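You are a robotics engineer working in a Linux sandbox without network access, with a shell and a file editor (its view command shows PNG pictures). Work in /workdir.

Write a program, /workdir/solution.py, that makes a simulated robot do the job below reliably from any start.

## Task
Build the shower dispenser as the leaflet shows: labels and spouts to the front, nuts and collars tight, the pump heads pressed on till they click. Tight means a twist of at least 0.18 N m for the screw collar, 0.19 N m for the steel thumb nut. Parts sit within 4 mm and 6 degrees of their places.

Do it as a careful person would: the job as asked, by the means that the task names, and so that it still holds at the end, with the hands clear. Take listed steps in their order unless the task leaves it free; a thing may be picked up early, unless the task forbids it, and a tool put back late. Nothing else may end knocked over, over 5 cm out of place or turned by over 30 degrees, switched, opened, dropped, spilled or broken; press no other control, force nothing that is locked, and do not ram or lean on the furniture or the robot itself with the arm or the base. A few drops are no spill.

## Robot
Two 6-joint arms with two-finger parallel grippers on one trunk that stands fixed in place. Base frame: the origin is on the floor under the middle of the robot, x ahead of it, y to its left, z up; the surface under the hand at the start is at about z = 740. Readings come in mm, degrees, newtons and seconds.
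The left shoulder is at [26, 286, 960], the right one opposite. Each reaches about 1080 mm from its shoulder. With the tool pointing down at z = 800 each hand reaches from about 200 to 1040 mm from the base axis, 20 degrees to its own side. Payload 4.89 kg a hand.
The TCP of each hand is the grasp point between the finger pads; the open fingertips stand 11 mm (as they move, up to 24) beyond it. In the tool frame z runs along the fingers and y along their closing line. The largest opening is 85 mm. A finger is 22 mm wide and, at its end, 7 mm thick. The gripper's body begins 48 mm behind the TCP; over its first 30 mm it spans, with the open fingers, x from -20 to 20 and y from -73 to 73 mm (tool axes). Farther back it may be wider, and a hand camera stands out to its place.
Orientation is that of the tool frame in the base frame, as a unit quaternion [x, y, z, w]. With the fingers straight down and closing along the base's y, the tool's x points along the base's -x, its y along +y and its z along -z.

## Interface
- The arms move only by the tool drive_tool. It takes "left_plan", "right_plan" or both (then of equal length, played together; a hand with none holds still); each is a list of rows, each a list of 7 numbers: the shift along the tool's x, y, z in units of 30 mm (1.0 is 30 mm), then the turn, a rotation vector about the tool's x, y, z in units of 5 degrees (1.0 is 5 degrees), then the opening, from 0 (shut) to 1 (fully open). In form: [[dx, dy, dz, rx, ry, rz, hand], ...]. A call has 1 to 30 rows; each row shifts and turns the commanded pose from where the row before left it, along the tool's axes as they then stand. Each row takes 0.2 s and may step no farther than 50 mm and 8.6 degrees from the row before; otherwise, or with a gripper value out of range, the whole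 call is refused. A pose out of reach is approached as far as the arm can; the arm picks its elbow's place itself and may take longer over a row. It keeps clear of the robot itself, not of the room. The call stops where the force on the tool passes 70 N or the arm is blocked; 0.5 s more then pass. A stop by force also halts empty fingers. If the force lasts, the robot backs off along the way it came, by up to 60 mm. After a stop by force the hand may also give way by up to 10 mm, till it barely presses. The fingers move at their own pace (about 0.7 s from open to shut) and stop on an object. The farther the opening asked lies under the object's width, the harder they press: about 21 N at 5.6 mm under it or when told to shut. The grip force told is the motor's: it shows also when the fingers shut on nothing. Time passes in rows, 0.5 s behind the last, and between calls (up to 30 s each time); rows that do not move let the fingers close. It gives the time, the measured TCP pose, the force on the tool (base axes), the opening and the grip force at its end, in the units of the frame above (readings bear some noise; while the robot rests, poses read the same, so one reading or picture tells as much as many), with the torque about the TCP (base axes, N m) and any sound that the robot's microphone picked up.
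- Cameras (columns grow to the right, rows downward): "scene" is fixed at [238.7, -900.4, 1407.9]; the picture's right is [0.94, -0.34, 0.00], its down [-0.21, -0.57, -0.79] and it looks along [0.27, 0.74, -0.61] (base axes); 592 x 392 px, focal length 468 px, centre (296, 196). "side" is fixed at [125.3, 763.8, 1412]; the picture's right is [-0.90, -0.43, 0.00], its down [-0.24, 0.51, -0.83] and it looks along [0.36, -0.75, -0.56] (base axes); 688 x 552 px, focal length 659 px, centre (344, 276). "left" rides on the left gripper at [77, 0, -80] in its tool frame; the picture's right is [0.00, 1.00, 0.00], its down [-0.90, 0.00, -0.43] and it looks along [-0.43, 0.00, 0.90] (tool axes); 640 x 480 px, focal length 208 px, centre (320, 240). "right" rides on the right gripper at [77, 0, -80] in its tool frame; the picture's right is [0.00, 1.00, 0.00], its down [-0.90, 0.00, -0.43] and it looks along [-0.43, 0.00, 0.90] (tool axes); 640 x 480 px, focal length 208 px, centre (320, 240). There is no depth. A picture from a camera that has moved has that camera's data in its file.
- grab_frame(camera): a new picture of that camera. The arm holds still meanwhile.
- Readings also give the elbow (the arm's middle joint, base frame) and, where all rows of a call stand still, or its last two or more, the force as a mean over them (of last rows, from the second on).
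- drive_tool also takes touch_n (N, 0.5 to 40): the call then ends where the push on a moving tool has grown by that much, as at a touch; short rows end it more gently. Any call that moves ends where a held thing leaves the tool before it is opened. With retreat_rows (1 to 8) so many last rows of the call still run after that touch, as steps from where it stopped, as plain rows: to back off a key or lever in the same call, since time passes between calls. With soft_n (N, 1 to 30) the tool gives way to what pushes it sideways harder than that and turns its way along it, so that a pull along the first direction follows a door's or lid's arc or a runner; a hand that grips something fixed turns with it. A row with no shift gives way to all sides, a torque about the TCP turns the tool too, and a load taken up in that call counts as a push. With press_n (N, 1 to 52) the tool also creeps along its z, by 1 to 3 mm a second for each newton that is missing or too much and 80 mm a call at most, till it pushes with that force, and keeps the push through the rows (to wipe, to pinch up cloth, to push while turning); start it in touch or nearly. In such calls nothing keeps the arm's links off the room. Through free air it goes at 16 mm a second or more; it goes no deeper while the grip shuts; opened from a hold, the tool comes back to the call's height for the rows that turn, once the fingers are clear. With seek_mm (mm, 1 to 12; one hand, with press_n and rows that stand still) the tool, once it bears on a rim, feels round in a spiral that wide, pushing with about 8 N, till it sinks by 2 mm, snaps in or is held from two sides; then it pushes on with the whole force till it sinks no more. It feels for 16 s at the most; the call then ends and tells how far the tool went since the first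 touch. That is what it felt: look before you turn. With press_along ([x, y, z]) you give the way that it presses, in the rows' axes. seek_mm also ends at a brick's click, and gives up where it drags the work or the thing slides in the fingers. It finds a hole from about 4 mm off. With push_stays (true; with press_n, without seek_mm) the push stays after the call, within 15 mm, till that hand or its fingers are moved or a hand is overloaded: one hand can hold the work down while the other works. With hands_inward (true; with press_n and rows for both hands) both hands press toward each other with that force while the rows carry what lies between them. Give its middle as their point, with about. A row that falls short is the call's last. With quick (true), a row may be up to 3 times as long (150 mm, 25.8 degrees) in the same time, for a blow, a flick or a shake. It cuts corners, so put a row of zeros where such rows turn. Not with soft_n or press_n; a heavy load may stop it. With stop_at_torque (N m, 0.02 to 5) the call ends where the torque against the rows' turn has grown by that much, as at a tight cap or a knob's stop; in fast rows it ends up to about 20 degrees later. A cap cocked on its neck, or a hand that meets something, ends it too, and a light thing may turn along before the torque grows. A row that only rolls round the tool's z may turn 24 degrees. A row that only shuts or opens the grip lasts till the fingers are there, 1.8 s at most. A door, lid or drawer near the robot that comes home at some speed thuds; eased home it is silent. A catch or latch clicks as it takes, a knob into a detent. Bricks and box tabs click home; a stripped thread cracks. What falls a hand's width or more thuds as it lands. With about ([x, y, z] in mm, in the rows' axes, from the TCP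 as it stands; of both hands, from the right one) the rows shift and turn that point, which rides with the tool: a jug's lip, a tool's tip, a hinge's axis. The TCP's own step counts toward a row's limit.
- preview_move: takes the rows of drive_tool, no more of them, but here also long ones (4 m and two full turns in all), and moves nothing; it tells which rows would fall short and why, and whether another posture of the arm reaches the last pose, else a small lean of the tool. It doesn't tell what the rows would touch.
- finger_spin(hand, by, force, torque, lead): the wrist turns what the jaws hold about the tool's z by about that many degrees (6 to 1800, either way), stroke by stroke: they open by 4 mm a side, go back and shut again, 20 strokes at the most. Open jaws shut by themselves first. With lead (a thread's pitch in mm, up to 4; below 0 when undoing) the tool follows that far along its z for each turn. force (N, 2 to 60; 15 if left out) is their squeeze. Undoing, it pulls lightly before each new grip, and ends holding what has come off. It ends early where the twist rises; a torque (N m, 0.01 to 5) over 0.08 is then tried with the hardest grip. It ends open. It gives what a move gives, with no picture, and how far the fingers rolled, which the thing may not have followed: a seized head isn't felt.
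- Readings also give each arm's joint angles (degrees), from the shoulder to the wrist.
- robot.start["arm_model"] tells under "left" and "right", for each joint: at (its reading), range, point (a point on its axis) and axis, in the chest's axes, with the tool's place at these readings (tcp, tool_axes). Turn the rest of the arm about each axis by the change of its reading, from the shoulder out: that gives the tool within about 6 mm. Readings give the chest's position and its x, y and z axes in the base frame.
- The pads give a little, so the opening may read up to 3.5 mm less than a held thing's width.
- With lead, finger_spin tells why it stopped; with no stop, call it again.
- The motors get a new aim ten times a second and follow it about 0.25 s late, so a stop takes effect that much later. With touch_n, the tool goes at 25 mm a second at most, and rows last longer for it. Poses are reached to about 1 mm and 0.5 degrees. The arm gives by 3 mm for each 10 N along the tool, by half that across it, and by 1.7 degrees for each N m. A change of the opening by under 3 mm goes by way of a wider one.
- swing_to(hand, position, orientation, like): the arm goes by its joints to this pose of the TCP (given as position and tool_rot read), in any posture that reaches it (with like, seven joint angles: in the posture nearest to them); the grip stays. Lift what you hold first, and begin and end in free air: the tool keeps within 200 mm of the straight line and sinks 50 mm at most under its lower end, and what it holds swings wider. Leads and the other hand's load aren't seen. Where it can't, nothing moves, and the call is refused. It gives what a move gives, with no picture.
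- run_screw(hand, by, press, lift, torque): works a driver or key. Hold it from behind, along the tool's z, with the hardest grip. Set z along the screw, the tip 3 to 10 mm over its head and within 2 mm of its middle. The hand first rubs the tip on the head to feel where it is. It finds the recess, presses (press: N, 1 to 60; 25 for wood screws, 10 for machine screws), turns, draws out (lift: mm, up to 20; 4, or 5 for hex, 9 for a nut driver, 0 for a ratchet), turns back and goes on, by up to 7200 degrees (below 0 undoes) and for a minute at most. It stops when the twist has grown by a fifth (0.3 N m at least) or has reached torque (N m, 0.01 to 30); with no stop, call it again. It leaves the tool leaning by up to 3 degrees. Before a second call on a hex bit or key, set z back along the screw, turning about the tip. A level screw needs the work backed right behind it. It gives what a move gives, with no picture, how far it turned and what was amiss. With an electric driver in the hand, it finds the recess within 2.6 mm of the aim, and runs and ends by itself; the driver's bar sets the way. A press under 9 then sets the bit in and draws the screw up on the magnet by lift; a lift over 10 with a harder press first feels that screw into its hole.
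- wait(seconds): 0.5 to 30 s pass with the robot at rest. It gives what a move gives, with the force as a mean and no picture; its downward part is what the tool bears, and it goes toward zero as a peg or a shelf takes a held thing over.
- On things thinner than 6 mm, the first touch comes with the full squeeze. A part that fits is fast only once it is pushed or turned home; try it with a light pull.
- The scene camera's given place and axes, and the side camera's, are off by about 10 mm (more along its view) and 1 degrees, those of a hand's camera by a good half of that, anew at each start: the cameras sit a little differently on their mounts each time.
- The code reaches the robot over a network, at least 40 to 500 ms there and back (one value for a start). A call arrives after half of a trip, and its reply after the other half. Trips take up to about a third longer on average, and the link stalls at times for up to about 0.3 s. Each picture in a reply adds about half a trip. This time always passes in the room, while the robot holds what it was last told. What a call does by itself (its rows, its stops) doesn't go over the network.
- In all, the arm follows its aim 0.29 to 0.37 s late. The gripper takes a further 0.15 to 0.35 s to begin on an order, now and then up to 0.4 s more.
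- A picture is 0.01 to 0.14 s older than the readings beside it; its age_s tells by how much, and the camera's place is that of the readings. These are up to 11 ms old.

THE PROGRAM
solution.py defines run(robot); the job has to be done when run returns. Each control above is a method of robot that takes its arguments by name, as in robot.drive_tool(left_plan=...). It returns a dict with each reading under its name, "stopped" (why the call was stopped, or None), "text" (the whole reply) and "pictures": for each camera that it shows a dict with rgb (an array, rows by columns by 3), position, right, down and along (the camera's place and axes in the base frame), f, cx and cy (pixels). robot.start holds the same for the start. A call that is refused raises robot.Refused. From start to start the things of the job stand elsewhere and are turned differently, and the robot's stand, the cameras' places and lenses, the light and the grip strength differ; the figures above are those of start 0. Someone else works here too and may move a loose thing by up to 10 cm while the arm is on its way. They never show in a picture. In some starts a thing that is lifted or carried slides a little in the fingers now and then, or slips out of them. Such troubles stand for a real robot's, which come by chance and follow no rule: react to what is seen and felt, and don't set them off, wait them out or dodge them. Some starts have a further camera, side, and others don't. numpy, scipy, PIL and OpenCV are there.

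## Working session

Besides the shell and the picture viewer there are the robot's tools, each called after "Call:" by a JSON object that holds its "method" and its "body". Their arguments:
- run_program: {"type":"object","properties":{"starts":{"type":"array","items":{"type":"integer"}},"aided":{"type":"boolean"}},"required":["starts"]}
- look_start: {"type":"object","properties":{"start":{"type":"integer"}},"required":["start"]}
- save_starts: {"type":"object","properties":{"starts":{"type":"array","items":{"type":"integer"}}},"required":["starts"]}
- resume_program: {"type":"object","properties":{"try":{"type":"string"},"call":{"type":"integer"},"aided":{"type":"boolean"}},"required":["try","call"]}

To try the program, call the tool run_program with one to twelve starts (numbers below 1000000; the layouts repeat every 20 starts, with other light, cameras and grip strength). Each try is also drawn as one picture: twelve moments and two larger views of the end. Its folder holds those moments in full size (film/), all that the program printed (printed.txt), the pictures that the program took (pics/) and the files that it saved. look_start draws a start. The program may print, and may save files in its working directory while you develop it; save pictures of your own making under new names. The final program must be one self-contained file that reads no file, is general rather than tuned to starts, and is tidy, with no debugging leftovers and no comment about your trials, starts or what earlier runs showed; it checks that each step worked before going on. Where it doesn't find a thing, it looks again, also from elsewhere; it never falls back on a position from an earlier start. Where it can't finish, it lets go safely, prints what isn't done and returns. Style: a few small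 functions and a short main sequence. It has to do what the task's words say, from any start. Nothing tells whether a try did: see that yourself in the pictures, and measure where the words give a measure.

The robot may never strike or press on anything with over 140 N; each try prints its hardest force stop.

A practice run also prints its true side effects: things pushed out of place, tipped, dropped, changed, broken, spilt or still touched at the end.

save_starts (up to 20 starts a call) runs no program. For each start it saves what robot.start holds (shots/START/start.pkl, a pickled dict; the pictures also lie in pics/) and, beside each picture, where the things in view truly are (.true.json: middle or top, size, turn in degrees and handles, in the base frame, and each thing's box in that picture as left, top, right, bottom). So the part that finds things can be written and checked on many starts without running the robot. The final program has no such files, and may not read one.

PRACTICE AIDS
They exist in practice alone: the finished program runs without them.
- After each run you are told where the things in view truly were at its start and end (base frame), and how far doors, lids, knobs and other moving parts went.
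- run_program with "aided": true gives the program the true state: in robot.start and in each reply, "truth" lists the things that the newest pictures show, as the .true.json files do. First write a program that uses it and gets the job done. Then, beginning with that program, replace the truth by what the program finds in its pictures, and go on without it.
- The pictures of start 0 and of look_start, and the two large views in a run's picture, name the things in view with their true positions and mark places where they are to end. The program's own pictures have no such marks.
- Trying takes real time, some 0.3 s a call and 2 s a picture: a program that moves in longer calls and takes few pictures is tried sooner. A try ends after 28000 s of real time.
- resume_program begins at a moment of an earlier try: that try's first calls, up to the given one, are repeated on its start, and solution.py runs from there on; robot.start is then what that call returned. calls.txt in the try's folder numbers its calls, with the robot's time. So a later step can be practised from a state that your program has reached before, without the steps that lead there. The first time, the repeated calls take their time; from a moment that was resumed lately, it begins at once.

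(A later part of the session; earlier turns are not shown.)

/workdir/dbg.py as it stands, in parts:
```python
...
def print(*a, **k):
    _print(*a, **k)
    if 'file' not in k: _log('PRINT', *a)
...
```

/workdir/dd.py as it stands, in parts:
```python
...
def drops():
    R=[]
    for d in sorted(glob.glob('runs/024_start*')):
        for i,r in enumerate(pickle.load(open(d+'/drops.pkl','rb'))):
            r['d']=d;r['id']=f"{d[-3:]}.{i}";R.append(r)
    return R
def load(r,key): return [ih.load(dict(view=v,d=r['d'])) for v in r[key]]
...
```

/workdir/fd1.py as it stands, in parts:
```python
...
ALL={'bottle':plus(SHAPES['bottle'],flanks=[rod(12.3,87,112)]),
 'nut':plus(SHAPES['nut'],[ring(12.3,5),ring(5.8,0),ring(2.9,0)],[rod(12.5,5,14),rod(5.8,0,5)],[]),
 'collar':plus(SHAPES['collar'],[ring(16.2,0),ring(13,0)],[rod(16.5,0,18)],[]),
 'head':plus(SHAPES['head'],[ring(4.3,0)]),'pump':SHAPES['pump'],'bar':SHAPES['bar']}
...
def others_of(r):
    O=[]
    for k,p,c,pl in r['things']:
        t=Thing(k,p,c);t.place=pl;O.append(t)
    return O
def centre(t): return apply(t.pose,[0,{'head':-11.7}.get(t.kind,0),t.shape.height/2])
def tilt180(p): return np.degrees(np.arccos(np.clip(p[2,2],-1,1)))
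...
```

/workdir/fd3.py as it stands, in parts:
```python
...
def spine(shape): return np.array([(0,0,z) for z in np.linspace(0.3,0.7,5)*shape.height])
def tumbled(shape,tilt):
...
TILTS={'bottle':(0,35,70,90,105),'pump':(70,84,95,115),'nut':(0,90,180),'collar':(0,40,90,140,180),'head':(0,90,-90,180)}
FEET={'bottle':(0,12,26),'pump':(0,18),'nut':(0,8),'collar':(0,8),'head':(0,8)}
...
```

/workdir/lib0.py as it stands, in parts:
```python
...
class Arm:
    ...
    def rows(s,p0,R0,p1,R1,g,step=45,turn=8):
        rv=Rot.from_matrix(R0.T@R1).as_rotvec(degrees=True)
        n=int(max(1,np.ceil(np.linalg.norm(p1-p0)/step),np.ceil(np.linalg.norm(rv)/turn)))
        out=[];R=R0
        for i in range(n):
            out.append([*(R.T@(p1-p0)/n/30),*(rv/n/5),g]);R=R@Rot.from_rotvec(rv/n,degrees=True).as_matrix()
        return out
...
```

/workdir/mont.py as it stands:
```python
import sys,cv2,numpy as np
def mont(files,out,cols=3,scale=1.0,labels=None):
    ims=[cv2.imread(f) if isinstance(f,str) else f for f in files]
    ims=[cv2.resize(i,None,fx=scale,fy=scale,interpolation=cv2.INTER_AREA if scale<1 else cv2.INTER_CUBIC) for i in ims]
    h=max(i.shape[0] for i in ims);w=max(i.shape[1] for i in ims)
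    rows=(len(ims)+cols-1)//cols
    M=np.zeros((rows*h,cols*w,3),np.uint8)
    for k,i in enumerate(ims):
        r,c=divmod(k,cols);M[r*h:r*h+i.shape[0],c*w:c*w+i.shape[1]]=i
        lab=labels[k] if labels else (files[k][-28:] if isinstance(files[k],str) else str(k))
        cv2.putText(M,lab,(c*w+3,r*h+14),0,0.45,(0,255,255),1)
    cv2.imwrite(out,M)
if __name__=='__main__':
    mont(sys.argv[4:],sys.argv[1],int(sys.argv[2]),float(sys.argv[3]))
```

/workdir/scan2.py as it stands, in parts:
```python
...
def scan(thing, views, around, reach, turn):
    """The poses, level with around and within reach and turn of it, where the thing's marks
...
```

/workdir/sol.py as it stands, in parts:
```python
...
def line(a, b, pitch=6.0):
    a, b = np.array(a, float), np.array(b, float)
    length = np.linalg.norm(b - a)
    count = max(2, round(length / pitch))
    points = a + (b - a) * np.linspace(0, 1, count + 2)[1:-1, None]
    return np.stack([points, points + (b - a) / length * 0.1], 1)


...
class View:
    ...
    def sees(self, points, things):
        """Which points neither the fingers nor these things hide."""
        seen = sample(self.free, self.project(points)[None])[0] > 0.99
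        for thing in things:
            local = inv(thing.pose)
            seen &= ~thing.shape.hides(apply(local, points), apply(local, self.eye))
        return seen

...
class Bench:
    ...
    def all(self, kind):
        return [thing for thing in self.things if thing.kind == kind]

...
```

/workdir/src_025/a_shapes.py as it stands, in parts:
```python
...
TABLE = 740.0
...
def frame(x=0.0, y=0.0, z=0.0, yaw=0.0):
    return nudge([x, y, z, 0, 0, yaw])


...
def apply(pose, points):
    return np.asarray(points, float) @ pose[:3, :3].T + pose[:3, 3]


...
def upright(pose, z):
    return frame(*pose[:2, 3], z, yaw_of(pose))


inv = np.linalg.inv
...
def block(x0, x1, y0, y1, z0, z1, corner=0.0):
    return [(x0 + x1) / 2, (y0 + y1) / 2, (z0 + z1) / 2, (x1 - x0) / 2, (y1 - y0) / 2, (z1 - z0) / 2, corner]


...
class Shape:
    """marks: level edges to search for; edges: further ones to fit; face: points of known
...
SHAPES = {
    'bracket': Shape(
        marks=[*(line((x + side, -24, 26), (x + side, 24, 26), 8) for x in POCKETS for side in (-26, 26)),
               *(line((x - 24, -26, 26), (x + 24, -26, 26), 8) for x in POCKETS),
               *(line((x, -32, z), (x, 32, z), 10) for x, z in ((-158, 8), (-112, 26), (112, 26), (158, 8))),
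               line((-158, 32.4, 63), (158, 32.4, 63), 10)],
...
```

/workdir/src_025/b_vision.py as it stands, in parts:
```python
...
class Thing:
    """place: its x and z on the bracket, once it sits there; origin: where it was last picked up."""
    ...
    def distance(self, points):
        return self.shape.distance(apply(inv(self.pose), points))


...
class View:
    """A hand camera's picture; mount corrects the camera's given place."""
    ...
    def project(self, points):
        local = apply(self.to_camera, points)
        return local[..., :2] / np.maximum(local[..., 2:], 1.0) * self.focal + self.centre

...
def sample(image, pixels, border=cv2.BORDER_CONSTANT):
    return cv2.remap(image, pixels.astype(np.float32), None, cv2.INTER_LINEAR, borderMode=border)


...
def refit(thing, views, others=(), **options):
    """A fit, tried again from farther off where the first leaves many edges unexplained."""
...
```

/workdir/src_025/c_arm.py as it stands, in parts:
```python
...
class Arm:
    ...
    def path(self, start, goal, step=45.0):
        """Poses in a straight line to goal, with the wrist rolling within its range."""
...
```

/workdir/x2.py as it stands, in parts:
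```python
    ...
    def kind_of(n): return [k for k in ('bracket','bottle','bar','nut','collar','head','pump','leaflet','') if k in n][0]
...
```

```bash
cd /workdir && export OMP_NUM_THREADS=1 OPENBLAS_NUM_THREADS=1 && cat > fd4.py <<'E'
import sys,time,os
from fd3 import *
from itertools import product
CUBE=np.array([*product((-1,1),repeat=3)])
SHAPES['leaflet'].solids=np.vstack([SHAPES['leaflet'].solids,block(-212,212,0,190,0,0.2)])
b=SHAPES['bracket'];SHAPES['bracket']=Shape([b.marks],[block(-158,158,-32,36,0,8),block(-112,112,-32,-26,0,26),block(-112,112,26,32,0,26),block(-158,158,32.4,36,0,63),*(block(a,c,-32,32,0,26) for a,c in ((-112,-104),(-52,-26),(26,52),(104,112)))],b.face,[b.edges],b.flanks,360)
def dim(view,things):
    view.novel=np.ones_like(view.free)
    for t in things:
        for s in t.shape.solids:
            cv2.fillConvexPoly(view.novel,cv2.convexHull(view.project(apply(t.pose,s[:3]+s[3:6]*CUBE)).round().astype(np.int32)),0.3)
_l=View.likeness
View.likeness=lambda v,c:_l(v,c)*getattr(v,'novel',1)
def identify(part,others,views,around,reach,per=2):
    shape=ALL[part.kind];out=[]
    for v in views: dim(v,others)
    def free(pose): return min(o.distance(apply(pose,spine(shape))).min() for o in others)>1
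    for tilt in TILTS[part.kind]:
        flat,lie=tumbled(shape,tilt)
        for foot in FEET[part.kind]:
            peaks=scan(Thing(part.kind,None,part.colour,flat),views,upright(around,TABLE+foot),reach,180)
            for score,pose in islice((p for p in peaks if p[0]>.05 and free(p[1]@lie)),per):
              for flip in (0,180) if tilt==90 and shape.height<30 else (0,):
                t=Thing(part.kind,pose@frame(yaw=flip)@lie,part.colour,shape)
                q=refit(t,views,others,slack=(8,8,8,10,10,10),about=frame(*apply(t.pose,[0,0,shape.height/2])))
                nov=np.mean([sample(v.novel,v.project(apply(t.pose,spine(shape)))[None]) for v in views])
                if free(t.pose): out.append((q*(.75+.25*nov),score,tilt,foot,t))
    return sorted(out,key=lambda o:-o[0])
def known(r,cache):
    O=others_of(r);T=r['truth'][0]
    for id,(k,c,p) in cache.items():
        if id[:3]==r['id'][:3] and id<r['id']:
            t=Thing(k,p,c,ALL[k])
            if any(kind_of(u['name'])==k and np.linalg.norm(centre(t)-u['centre'])<8 for u in r['all']) and np.linalg.norm(centre(t)-T['centre'])>6: O.append(t)
    return O
def main(identify):
    cache=pickle.load(open('fall.pkl','rb')) if os.path.exists('fall.pkl') else {}
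    for r in drops():
        if r['kind'] not in sys.argv[1].split(',') or 'near' not in r or sys.argv[3:] and r['id'] not in sys.argv[3:]: continue
        T=r['truth'][0];key=sys.argv[2];L=load(r,key);views=[l[0] for l in L];t0=time.time()
        out=identify(Thing(r['kind'],None,r['colour']),known(r,cache),views,*((frame(*T['centre'])@frame(7,-9),50) if key=='near' else (r['drop'],140)))
        err=lambda o: np.linalg.norm(centre(o[4])-T['centre'])
        def f(o): return f"q{o[0]:.2f} s{o[1]:.2f} t{o[2]}+{o[3]} e{err(o):.0f} T{tilt180(o[4].pose):.0f}"
        good=[o for o in out if err(o)<(6 if r['kind']!='head' else 10) and abs(tilt180(o[4].pose)-T['tilt'])<17];bad=[o for o in out if o not in good]
        print('OK ' if out and out[0] in good else 'BAD',r['id'],r['kind'],f"z{T['centre'][2]:.0f} t{T['tilt']} d{np.linalg.norm(r['drop'][:2,3]-T['centre'][:2]):.0f}",good and f(good[0]),'| wrong:',bad and f(bad[0]),'| far:',[f(o) for o in bad if err(o)>20][:1],f'{time.time()-t0:.0f}s',flush=True)
        if good and key=='near':
            cache=pickle.load(open('fall.pkl','rb')) if os.path.exists('fall.pkl') else {}
            cache[r['id']]=(r['kind'],r['colour'],good[0][4].pose);pickle.dump(cache,open('fall.pkl','wb'))
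if __name__=='__main__': main(identify)
E
(python fd4.py bottle near > o1.txt 2>&1 &) ; python fd4.py pump near > o2.txt 2>&1; sleep 100; cat o1.txt o2.txt
```

```text
OK  120.0 bottle z785 t90 d101 q0.59 s0.21 t105+26 e1 T91 | wrong: q0.37 s0.21 t90+12 e29 T89 | far: ['q0.37 s0.21 t90+12 e29 T89'] 27s
OK  120.5 bottle z765 t90 d104 q0.83 s0.49 t90+0 e1 T88 | wrong: q0.56 s0.34 t90+26 e9 T90 | far: ['q0.49 s0.28 t90+12 e35 T92'] 23s
OK  121.0 bottle z765 t90 d40 q0.85 s0.47 t90+12 e1 T90 | wrong: q0.55 s0.29 t105+0 e27 T92 | far: ['q0.55 s0.29 t105+0 e27 T92'] 21s
BAD 121.5 bottle z816 t37 d68 [] | wrong: q0.35 s0.15 t35+12 e6 T32 | far: ['q0.32 s0.12 t90+26 e37 T95'] 17s
OK  122.0 bottle z765 t90 d124 q0.87 s0.52 t90+12 e4 T90 | wrong: q0.66 s0.39 t105+12 e10 T98 | far: ['q0.57 s0.43 t90+0 e31 T93'] 17s
OK  122.4 bottle z783 t102 d53 q0.74 s0.38 t105+26 e1 T102 | wrong: q0.40 s0.25 t70+0 e29 T80 | far: ['q0.40 s0.25 t70+0 e29 T80'] 16s
OK  123.0 bottle z791 t90 d71 q0.57 s0.17 t90+26 e1 T90 | wrong: q0.40 s0.09 t90+12 e28 T91 | far: ['q0.40 s0.09 t90+12 e28 T91'] 15s
OK  123.5 bottle z765 t90 d6 q0.84 s0.46 t90+12 e1 T90 | wrong: q0.39 s0.29 t90+0 e30 T101 | far: ['q0.39 s0.29 t90+0 e30 T101'] 17s
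OK  125.0 bottle z765 t90 d147 q0.88 s0.35 t70+0 e0 T90 | wrong: q0.50 s0.37 t105+12 e9 T99 | far: ['q0.45 s0.23 t105+0 e28 T95'] 17s
OK  125.4 bottle z781 t71 d19 q0.72 s0.53 t70+0 e1 T71 | wrong: q0.46 s0.42 t105+0 e27 T108 | far: ['q0.46 s0.42 t105+0 e27 T108'] 15s
OK  126.0 bottle z791 t90 d44 q0.64 s0.29 t90+26 e1 T90 | wrong: q0.41 s0.14 t90+12 e16 T86 | far: ['q0.29 s0.20 t105+12 e24 T106'] 18s
OK  120.1 pump z768 t94 d46 q0.67 s0.16 t95+18 e1 T94 | wrong: q0.42 s0.18 t95+18 e28 T88 | far: ['q0.42 s0.18 t95+18 e28 T88'] 16s
OK  121.1 pump z761 t71 d75 q0.76 s0.15 t84+18 e1 T71 | wrong: q0.44 s0.09 t95+0 e7 T82 | far: ['q0.31 s0.10 t95+0 e23 T100'] 14s
OK  122.1 pump z771 t118 d154 q0.73 s0.31 t115+0 e4 T118 | wrong: q0.36 s0.14 t70+0 e10 T68 | far: ['q0.34 s0.07 t115+18 e27 T116'] 15s
OK  125.1 pump z749 t84 d43 q0.74 s0.25 t84+0 e0 T84 | wrong: q0.52 s0.05 t95+18 e7 T90 | far: ['q0.30 s0.12 t84+18 e27 T83'] 13s
OK  126.1 pump z749 t84 d81 q0.78 s0.22 t95+0 e0 T84 | wrong: q0.43 s0.08 t115+18 e11 T96 | far: ['q0.33 s0.20 t84+0 e32 T77'] 13s
OK  129.1 pump z768 t92 d59 q0.73 s0.19 t95+18 e1 T92 | wrong: q0.46 s0.11 t115+18 e10 T104 | far: ['q0.38 s0.15 t95+18 e28 T90'] 13s
OK  131.1 pump z749 t84 d78 q0.75 s0.34 t84+0 e1 T85 | wrong: q0.28 s0.21 t84+0 e25 T82 | far: ['q0.28 s0.21 t84+0 e25 T82'] 10s
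OK  133.1 pump z749 t84 d75 q0.75 s0.24 t84+0 e1 T85 | wrong: q0.46 s0.11 t115+0 e12 T100 | far: ['q0.27 s0.15 t115+0 e33 T116'] 11s
OK  137.0 pump z749 t84 d88 q0.70 s0.28 t84+0 e2 T83 | wrong: q0.45 s0.14 t70+0 e11 T73 | far: ['q0.36 s0.11 t115+0 e39 T105'] 10s
```

```bash
cd /workdir && export OMP_NUM_THREADS=1 OPENBLAS_NUM_THREADS=1 && sleep 20; cat o1.txt | tail -5; (python fd4.py nut,head near > o1.txt 2>&1 &) ; python fd4.py collar near > o2.txt 2>&1; sleep 20; cat o1.txt o2.txt
```

```text
OK  123.5 bottle z765 t90 d6 q0.84 s0.46 t90+12 e1 T90 | wrong: q0.39 s0.29 t90+0 e30 T101 | far: ['q0.39 s0.29 t90+0 e30 T101'] 17s
OK  125.0 bottle z765 t90 d147 q0.88 s0.35 t70+0 e0 T90 | wrong: q0.50 s0.37 t105+12 e9 T99 | far: ['q0.45 s0.23 t105+0 e28 T95'] 17s
OK  125.4 bottle z781 t71 d19 q0.72 s0.53 t70+0 e1 T71 | wrong: q0.46 s0.42 t105+0 e27 T108 | far: ['q0.46 s0.42 t105+0 e27 T108'] 15s
OK  126.0 bottle z791 t90 d44 q0.64 s0.29 t90+26 e1 T90 | wrong: q0.41 s0.14 t90+12 e16 T86 | far: ['q0.29 s0.20 t105+12 e24 T106'] 18s
OK  129.0 bottle z784 t103 d59 q0.84 s0.37 t105+12 e1 T103 | wrong: q0.43 s0.24 t70+0 e7 T81 | far: ['q0.39 s0.16 t70+12 e33 T74'] 18s
OK  120.3 head z758 t0 d108 q0.70 s0.30 t0+8 e1 T1 | wrong: q0.50 s0.15 t90+8 e51 T93 | far: ['q0.50 s0.15 t90+8 e51 T93'] 15s
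BAD 120.4 nut z752 t90 d86 [] | wrong: q0.56 s0.56 t90+8 e30 T87 | far: ['q0.56 s0.56 t90+8 e30 T87'] 12s
OK  120.7 head z750 t180 d69 q0.93 s0.59 t180+0 e1 T178 | wrong: q0.68 s0.33 t0+8 e2 T1 | far: ['q0.41 s0.12 t-90+0 e45 T87'] 16s
OK  121.3 head z750 t180 d111 q0.93 s0.38 t180+8 e0 T179 | wrong: q0.79 s0.31 t0+8 e1 T2 | far: ['q0.34 s0.10 t90+8 e21 T92'] 17s
OK  121.4 nut z747 t180 d125 q0.87 s0.63 t180+0 e1 T179 | wrong: q0.76 s0.65 t0+0 e1 T7 | far: ['q0.66 s0.55 t0+0 e53 T4'] 12s
OK  121.7 head z750 t90 d73 q0.85 s0.47 t90+0 e0 T91 | wrong: q0.59 s0.16 t-90+8 e19 T75 | far: ['q0.53 s0.23 t90+0 e23 T97'] 17s
OK  122.3 nut z747 t0 d164 q0.83 s0.49 t0+8 e1 T2 | wrong: q0.59 s0.15 t0+8 e4 T22 | far: [] 12s
OK  122.6 head z750 t180 d185 q0.83 s0.36 t180+8 e1 T179 | wrong: q0.61 s0.39 t0+0 e3 T1 | far: ['q0.27 s0.12 t180+0 e28 T174'] 10s
OK  123.3 head z758 t88 d107 q0.84 s0.41 t90+0 e9 T88 | wrong: q0.52 s0.17 t180+0 e12 T167 | far: ['q0.52 s0.41 t90+0 e23 T91'] 11s
BAD 123.4 nut z752 t90 d261 q0.46 s0.23 t90+0 e4 T76 | wrong: q0.49 s0.29 t90+8 e12 T90 | far: [] 7s
OK  123.7 head z750 t90 d165 q0.70 s0.46 t90+0 e2 T89 | wrong: q0.51 s0.22 t0+8 e3 T13 | far: ['q0.49 s0.39 t90+8 e24 T91'] 11s
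BAD 125.6 head z765 t85 d8 [] | wrong: q0.40 s0.32 t-90+8 e68 T103 | far: ['q0.40 s0.32 t-90+8 e68 T103'] 9s
OK  126.3 head z750 t90 d53 q0.77 s0.39 t90+8 e1 T92 | wrong: q0.59 s0.49 t90+0 e24 T88 | far: ['q0.59 s0.49 t90+0 e24 T88'] 10s
BAD 126.4 nut z747 t180 d97 [] | wrong: q0.59 s0.22 t90+0 e5 T90 | far: [] 7s
OK  126.7 head z750 t180 d53 q0.92 s0.55 t180+0 e1 T179 | wrong: q0.68 s0.33 t0+8 e2 T1 | far: ['q0.32 s0.31 t90+8 e23 T95'] 9s
OK  129.2 head z750 t180 d55 q0.91 s0.60 t180+0 e0 T179 | wrong: q0.75 s0.30 t0+8 e2 T1 | far: ['q0.33 s0.17 t90+0 e23 T96'] 9s
OK  129.3 nut z747 t0 d40 q0.76 s0.20 t0+8 e1 T12 | wrong: q0.66 s0.09 t0+8 e4 T19 | far: ['q0.35 s0.18 t90+8 e23 T92'] 6s
OK  129.6 head z750 t0 d140 q0.91 s0.49 t0+8 e1 T1 | wrong: q0.56 s0.33 t180+0 e4 T163 | far: ['q0.35 s0.13 t0+0 e23 T5'] 9s
OK  133.3 head z750 t180 d97 q0.77 s0.39 t180+0 e0 T180 | wrong: q0.58 s0.27 t0+0 e2 T3 | far: ['q0.29 s0.09 t180+0 e24 T163'] 9s
OK  133.4 nut z752 t90 d49 q0.66 s0.18 t90+0 e1 T92 | wrong: q0.43 s0.16 t0+0 e5 T25 | far: [] 7s
OK  120.2 collar z757 t180 d28 q0.72 s0.18 t180+8 e1 T178 | wrong: q0.51 s0.14 t90+8 e57 T90 | far: ['q0.51 s0.14 t90+8 e57 T90'] 17s
OK  120.6 collar z749 t0 d116 q0.87 s0.71 t0+0 e1 T2 | wrong: q0.60 s0.34 t180+0 e1 T177 | far: [] 19s
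OK  121.2 collar z757 t39 d37 q0.81 s0.34 t0+8 e1 T36 | wrong: q0.51 s0.20 t180+8 e1 T146 | far: ['q0.41 s0.34 t90+8 e44 T94'] 20s
OK  121.6 collar z749 t0 d6 q0.90 s0.41 t0+8 e1 T3 | wrong: q0.59 s0.34 t180+8 e1 T178 | far: [] 18s
OK  122.2 collar z749 t0 d247 q0.81 s0.69 t0+0 e5 T3 | wrong: q0.58 s0.30 t180+8 e5 T175 | far: [] 20s
BAD 122.5 collar z756 t90 d63 q0.41 s0.27 t90+0 e5 T88 | wrong: q0.49 s0.15 t180+0 e6 T168 | far: [] 16s
OK  123.2 collar z757 t90 d192 q0.82 s0.25 t90+0 e0 T90 | wrong: q0.49 s0.29 t40+0 e2 T37 | far: [] 13s
OK  123.6 collar z749 t180 d93 q0.90 s0.56 t180+0 e1 T179 | wrong: q0.75 s0.36 t0+0 e1 T1 | far: [] 12s
OK  125.2 collar z757 t144 d6 q0.81 s0.29 t140+8 e1 T144 | wrong: q0.56 s0.22 t40+8 e4 T43 | far: [] 12s
OK  125.5 collar z749 t180 d92 q0.88 s0.65 t180+0 e1 T179 | wrong: q0.71 s0.45 t0+0 e2 T1 | far: [] 11s
OK  126.2 collar z749 t0 d82 q0.90 s0.39 t0+8 e1 T2 | wrong: q0.60 s0.29 t180+0 e2 T177 | far: [] 11s
OK  126.6 collar z749 t0 d249 q0.92 s0.69 t0+0 e1 T4 | wrong: q0.89 s0.27 t0+8 e46 T2 | far: ['q0.89 s0.27 t0+8 e46 T2'] 10s
OK  129.5 collar z749 t180 d55 q0.89 s0.22 t180+0 e1 T178 | wrong: q0.70 s0.48 t0+0 e2 T3 | far: [] 11s
OK  133.2 collar z757 t90 d55 q0.57 s0.23 t90+8 e1 T89 | wrong: q0.38 s0.18 t90+8 e7 T84 | far: [] 12s
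BAD 133.6 collar z772 t39 d28 [] | wrong: q0.33 s0.06 t40+0 e19 T39 | far: ['q0.27 s0.10 t90+0 e46 T98'] 10s
```

```bash
cd /workdir && export OMP_NUM_THREADS=1 OPENBLAS_NUM_THREADS=1 && cat > fd5.py <<'E'
import pickle,ih
from dd import *
from sol import *
d='runs/025_start149';SN=pickle.load(open(d+'/snaps.pkl','rb'))
ims=[];lab=[];seen=set()
for n,kind,col,p0,p1,q,others,k,views,truth in SN:
    rest=[o for o in others if o[0]=='rest']
    if n<260 or not rest or len(views)!=1 or views[0][0] in seen: continue
    seen.add(views[0][0]);P=rest[0][1]
    v,rgb,tool=ih.load(dict(view=views[0],d=d))
    if v.sees(apply(P,[[-100,0,12],[100,0,12],[0,0,12]]),[]).all() and np.linalg.norm(v.eye[:2]-P[:2,3])<130:
        g=np.stack(np.meshgrid(np.arange(-130,130,.4),np.arange(-40,40,.4)),-1)
        im=sample(rgb,v.project(apply(P,np.dstack([g,np.full(g.shape[:2],12)]))))[...,::-1].copy()
        for k in range(0,650,25): cv2.line(im,(k,196),(k,199),(0,0,255))
        ims.append(im);lab.append(str(n))
        if len(ims)==4: break
mont(ims,'v/u.png',2,1,lab)
E
python fd5.py
```

```text
(no output)
```

View /workdir/v/u.png

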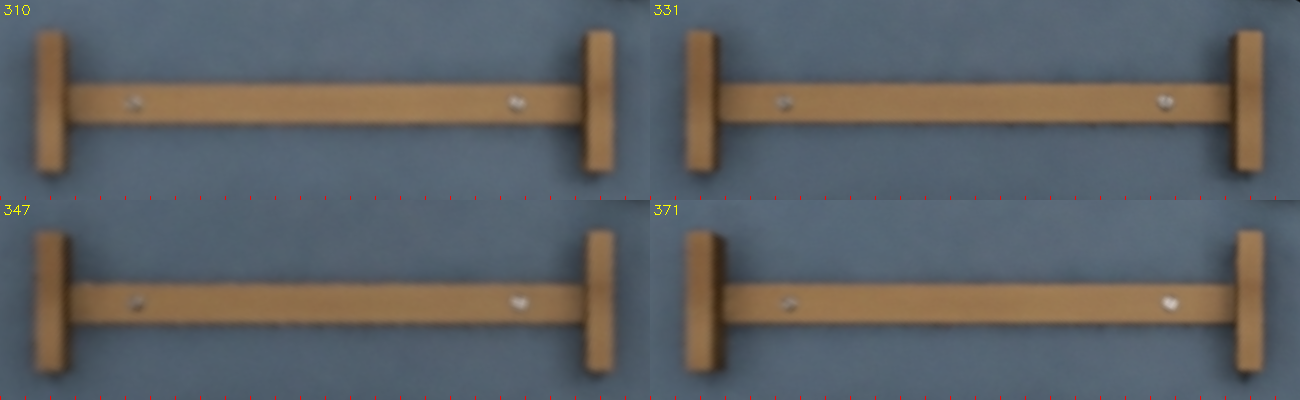

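```bash
cd /workdir && export OMP_NUM_THREADS=1 OPENBLAS_NUM_THREADS=1 && cat > rg.py <<'E'
import pickle,ih,glob,sys,functools
from fd1 import *
@functools.lru_cache(16)
def ld(d,n): return ih.load(dict(view=VW[d,n],d=d))[0]
VW={};rows=[]
for d in sorted(glob.glob(sys.argv[1])):
    try: SN=pickle.load(open(d+'/snaps.pkl','rb'))
    except Exception: continue
    for n,kind,col,p0,p1,q,others,k,views,truth in SN:
        if kind not in ('nut','collar','head','pump','bottle'): continue
        for v in views: VW[d,v[0]]=v
        V=[ld(d,v[0]) for v in views];O=[Thing(o[0],o[1]) for o in others if o[0] in SHAPES]
        T=[t for t in truth if kind_of(t['name'])==kind]
        if not T: continue
        t=Thing(kind,p1,col);T=min(T,key=lambda u:np.linalg.norm(centre(t)-u['centre']));e=centre(t)-T['centre']
        G=np.median([sample(v.image[...,1],v.project(apply(p1,t.shape.face))[None]) for v in V])
        t2=Thing(kind,p0,col,ALL[kind]);q2=refit(t2,V,O,**k);e2=centre(t2)-T['centre']
        rows.append((d,n,kind,col,'held' if k else 'multi' if len(V)>1 else 'single',p1[2,3]>760,q,np.hypot(*e[:2]),q2,np.hypot(*e2[:2]),G))
pickle.dump(rows,open(sys.argv[2],'wb'))
E
(python rg.py 'runs/025_*' r1.pkl &) ; python rg.py 'runs/024_*' r2.pkl; sleep 5; python - <<'E'
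import pickle,numpy as np
R=pickle.load(open('/workdir/r1.pkl','rb'))+pickle.load(open('/workdir/r2.pkl','rb'))
for kind in ('nut','collar','head','pump','bottle'):
  for mode in ('multi','single','held'):
    for hi in (False,True):
      A=np.array([r[6:] for r in R if r[2]==kind and r[4]==mode and r[5]==hi]).reshape(-1,5)
      g=A[A[:,1]<4];b=A[A[:,1]>=6]
      if len(g): print(kind,mode,'hi' if hi else 'lo',len(g),'q',np.percentile(g[:,0],[0,5,50]).round(2),'e',np.percentile(g[:,1],[50,95]).round(1),'| new q',np.percentile(g[:,2],[0,5,50]).round(2),'e',np.percentile(g[:,3],[50,95]).round(1),'G',np.percentile(g[:,4],[0,5,50,95,100]).round(),'| false',len(b),np.sort(b[:,0])[-3:].round(2),np.sort(b[:,2])[-3:].round(2))
E
```

```text
Traceback (most recent call last):
  File "<stdin>", line 2, in <module>
FileNotFoundError: [Errno 2] No such file or directory: '/workdir/r1.pkl'
```

```bash
cd /workdir && while pgrep -f "rg.py" >/dev/null; do sleep 3; done; cat > rg2.py <<'E'
import pickle,numpy as np
R=pickle.load(open('/workdir/r1.pkl','rb'))+pickle.load(open('/workdir/r2.pkl','rb'))
for kind in ('nut','collar','head','pump','bottle'):
  for mode in ('multi','single','held'):
    for hi in (False,True):
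      A=np.array([r[6:] for r in R if r[2]==kind and r[4]==mode and r[5]==hi]).reshape(-1,5)
      g=A[A[:,1]<4];b=A[A[:,1]>=6]
      if len(g): print(kind,mode,'hi' if hi else 'lo',len(g),'q',np.percentile(g[:,0],[0,5,50]).round(2),'e',np.percentile(g[:,1],[50,95]).round(1),'| new q',np.percentile(g[:,2],[0,5,50]).round(2),'e',np.percentile(g[:,3],[50,95]).round(1),'G',np.percentile(g[:,4],[0,5,50,95,100]).round(),'| false',len(b),np.sort(b[:,0])[-3:].round(2),np.sort(b[:,2])[-3:].round(2))
E
python rg2.py
```

```text
nut multi lo 30 q [0.82 0.86 0.98] e [0.5 1. ] | new q [0.74 0.76 0.89] e [0.5 1.2] G [ 48.  94. 101. 117. 119.] | false 3 [0.39 0.41 0.51] [0.47 0.51 0.56]
nut single lo 96 q [0.71 0.79 0.98] e [0.5 1. ] | new q [0.63 0.74 0.89] e [0.5 1. ] G [ 88.  91.  97. 142. 160.] | false 8 [0.55 0.57 0.6 ] [0.66 0.66 0.66]
nut single hi 6 q [0.5  0.54 0.68] e [0.9 1.5] | new q [0.42 0.45 0.66] e [0.9 1.4] G [85. 85. 91. 96. 96.] | false 0 [] []
nut held lo 13 q [0.55 0.59 0.8 ] e [0.7 0.8] | new q [0.49 0.54 0.67] e [0.6 0.8] G [83. 84. 87. 90. 92.] | false 1 [0.55] [0.57]
collar multi lo 45 q [0.66 0.68 0.86] e [0.5 1.3] | new q [0.6  0.63 0.83] e [0.5 1.3] G [ 40.  41.  90. 121. 125.] | false 0 [] []
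collar single lo 110 q [0.49 0.61 0.83] e [0.6 1. ] | new q [0.54 0.62 0.78] e [0.5 1. ] G [ 81.  83.  89. 147. 160.] | false 1 [0.] [0.6]
collar single hi 9 q [0.47 0.48 0.57] e [0.9 2.1] | new q [0.49 0.51 0.56] e [0.6 1.1] G [86. 86. 90. 96. 97.] | false 4 [0.34 0.44 0.5 ] [0.32 0.33 0.46]
collar held lo 23 q [0.68 0.74 0.88] e [0.5 1.3] | new q [0.67 0.69 0.75] e [0.5 1.2] G [76. 77. 91. 95. 99.] | false 0 [] []
head multi lo 47 q [0.68 0.71 0.83] e [0.7 1.3] | new q [0.68 0.71 0.83] e [0.7 1.3] G [28. 31. 61. 73. 78.] | false 3 [0.3  0.41 0.46] [0.3  0.41 0.46]
head single lo 145 q [0.57 0.74 0.88] e [0.6 1.5] | new q [0.57 0.74 0.88] e [0.6 1.5] G [ 50.  54.  59.  85. 100.] | false 4 [0.42 0.49 0.6 ] [0.42 0.49 0.6 ]
head single hi 18 q [0.65 0.71 0.84] e [0.6 0.8] | new q [0.65 0.71 0.84] e [0.6 0.8] G [52. 53. 56. 62. 82.] | false 0 [] []
head held lo 22 q [0.72 0.72 0.78] e [0.6 0.9] | new q [0.72 0.72 0.78] e [0.6 0.9] G [41. 43. 47. 65. 83.] | false 1 [0.33] [0.33]
head held hi 9 q [0.74 0.75 0.88] e [0.5 0.9] | new q [0.74 0.75 0.88] e [0.5 0.9] G [42. 43. 45. 56. 61.] | false 0 [] []
pump multi lo 45 q [0.68 0.71 0.85] e [0.5 1. ] | new q [0.68 0.71 0.85] e [0.5 1. ] G [ 97. 110. 115. 118. 119.] | false 0 [] []
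pump single lo 80 q [0.65 0.71 0.82] e [0.3 0.8] | new q [0.65 0.71 0.82] e [0.3 0.8] G [ 97. 109. 119. 123. 124.] | false 0 [] []
pump single hi 11 q [0.56 0.59 0.64] e [0.5 0.8] | new q [0.56 0.59 0.64] e [0.5 0.8] G [113. 115. 119. 122. 123.] | false 0 [] []
pump held lo 18 q [0.33 0.33 0.52] e [0.4 0.8] | new q [0.33 0.33 0.52] e [0.4 0.8] G [67. 69. 75. 77. 78.] | false 0 [] []
pump held hi 33 q [0.46 0.51 0.72] e [0.6 1.6] | new q [0.46 0.51 0.72] e [0.6 1.6] G [67. 72. 75. 81. 82.] | false 0 [] []
bottle multi lo 48 q [0.45 0.51 0.68] e [0.7 1.2] | new q [0.44 0.52 0.67] e [0.6 1. ] G [ 36.  53.  89. 117. 122.] | false 7 [0.17 0.18 0.18] [0.21 0.21 0.22]
bottle single lo 169 q [0.46 0.56 0.7 ] e [0.5 1.2] | new q [0.5  0.58 0.7 ] e [0.5 1.2] G [ 75.  83.  94. 124. 132.] | false 43 [0.38 0.39 0.46] [0.38 0.4  0.4 ]
bottle held lo 37 q [0.4  0.47 0.6 ] e [0.6 1.2] | new q [0.44 0.48 0.6 ] e [0.5 1.2] G [59. 60. 67. 88. 91.] | false 0 [] []
bottle held hi 40 q [0.42 0.55 0.62] e [0.7 1.2] | new q [0.47 0.52 0.61] e [0.6 1.1] G [61. 61. 71. 91. 91.] | false 0 [] []
```

```bash
cd /workdir && cat > solution.py <<'E'
import numpy as np
from scipy.spatial.transform import Rotation as R
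def run(robot):
    s=robot.start;q=R.from_quat(s['left_tool_rot']);print(s['left_position'])
    d=q.inv().apply([1,0,0])
    def row(mm): return [*(d*mm/30),0,0,0,15/85]
    for n,mm,k in ((4,3,{}),(2,1.5,{}),(2,1.5,{}),(2,1.5,{}),(2,1.5,{}),(3,4,dict(touch_n=40)),(3,4,{})):
        r=robot.drive_tool(left_plan=[row(mm)]*n,**k);print(r['left_position'],r['left_ft_force'],r['stopped'])
E
```

```text
(no output)
```

Call:
{"method": "resume_program", "body": {"try": "025_start145", "call": 54, "aided": true}}

```text
start 145: the program ran to its end; ended at 136 s after 7 calls; force stops 0; side effects: sd bracket is still touched; picture: runs/026_start145/film.png
truly, at the start (base frame, mm): dispenser bracket middle [631.0, 147.0, 799.0], turned 90.0 degrees; orange shampoo bottle middle [754.0, 522.0, 796.0], turned -159.0 degrees; pump middle [699.0, -140.0, 809.0], turned -90.0 degrees; cream conditioner bottle middle [737.0, 180.0, 796.0], turned 177.0 degrees; pump middle [699.0, -200.0, 809.0], turned -90.0 degrees; green body wash bottle middle [939.0, 285.0, 796.0], turned -1.0 degrees; pump middle [699.0, -260.0, 809.0], turned -90.0 degrees; lock bar middle [564.0, 100.0, 756.0], turned -90.0 degrees; screw collar middle [552.0, -114.0, 749.0], turned -3.0 degrees; pump head middle [628.0, 349.0, 750.0], turned -96.0 degrees; screw collar middle [633.0, -58.0, 749.0], turned -112.0 degrees; pump head middle [526.0, 295.0, 750.0], turned -58.0 degrees; screw collar middle [552.0, -326.0, 749.0], turned 78.0 degrees; pump head middle [671.0, 487.0, 750.0], turned -112.0 degrees; steel thumb nut middle [743.0, 348.0, 747.0], turned -33.0 degrees; steel thumb nut middle [681.0, 426.0, 747.0], turned -117.0 degrees
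truly, at the end (base frame, mm): dispenser bracket middle [659.0, 147.0, 799.0], turned 90.0 degrees; orange shampoo bottle middle [754.0, 522.0, 796.0], turned -159.0 degrees; pump middle [699.0, -140.0, 809.0], turned -90.0 degrees; cream conditioner bottle middle [737.0, 180.0, 796.0], turned 177.0 degrees; pump middle [699.0, -200.0, 809.0], turned -90.0 degrees; green body wash bottle middle [939.0, 285.0, 796.0], turned -1.0 degrees; pump middle [699.0, -260.0, 809.0], turned -90.0 degrees; lock bar middle [564.0, 100.0, 756.0], turned -90.0 degrees; screw collar middle [552.0, -114.0, 749.0], turned -3.0 degrees; pump head middle [628.0, 349.0, 750.0], turned -96.0 degrees; screw collar middle [633.0, -58.0, 749.0], turned -112.0 degrees; pump head middle [526.0, 295.0, 750.0], turned -58.0 degrees; screw collar middle [552.0, -326.0, 749.0], turned 78.0 degrees; pump head middle [671.0, 487.0, 750.0], turned -112.0 degrees; steel thumb nut middle [743.0, 348.0, 747.0], turned -33.0 degrees; steel thumb nut middle [681.0, 426.0, 747.0], turned -117.0 degrees
[632.5, 146.7, 777.3]
[645.2, 146.9, 778.0] [-0.9, -0.9, 0.3] None
[647.8, 146.6, 777.9] [0.4, 0.2, 0.6] None
[647.9, 146.6, 778.0] [-9.7, 0.4, 3.0] None
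[649.0, 146.2, 778.0] [-16.6, 1.7, 5.3] None
[650.8, 146.3, 777.8] [-15.7, 1.0, 3.7] None
[664.1, 145.9, 778.3] [-14.5, -0.1, 3.7] None
[675.9, 145.9, 777.9] [-15.2, -0.3, 4.7] None
```

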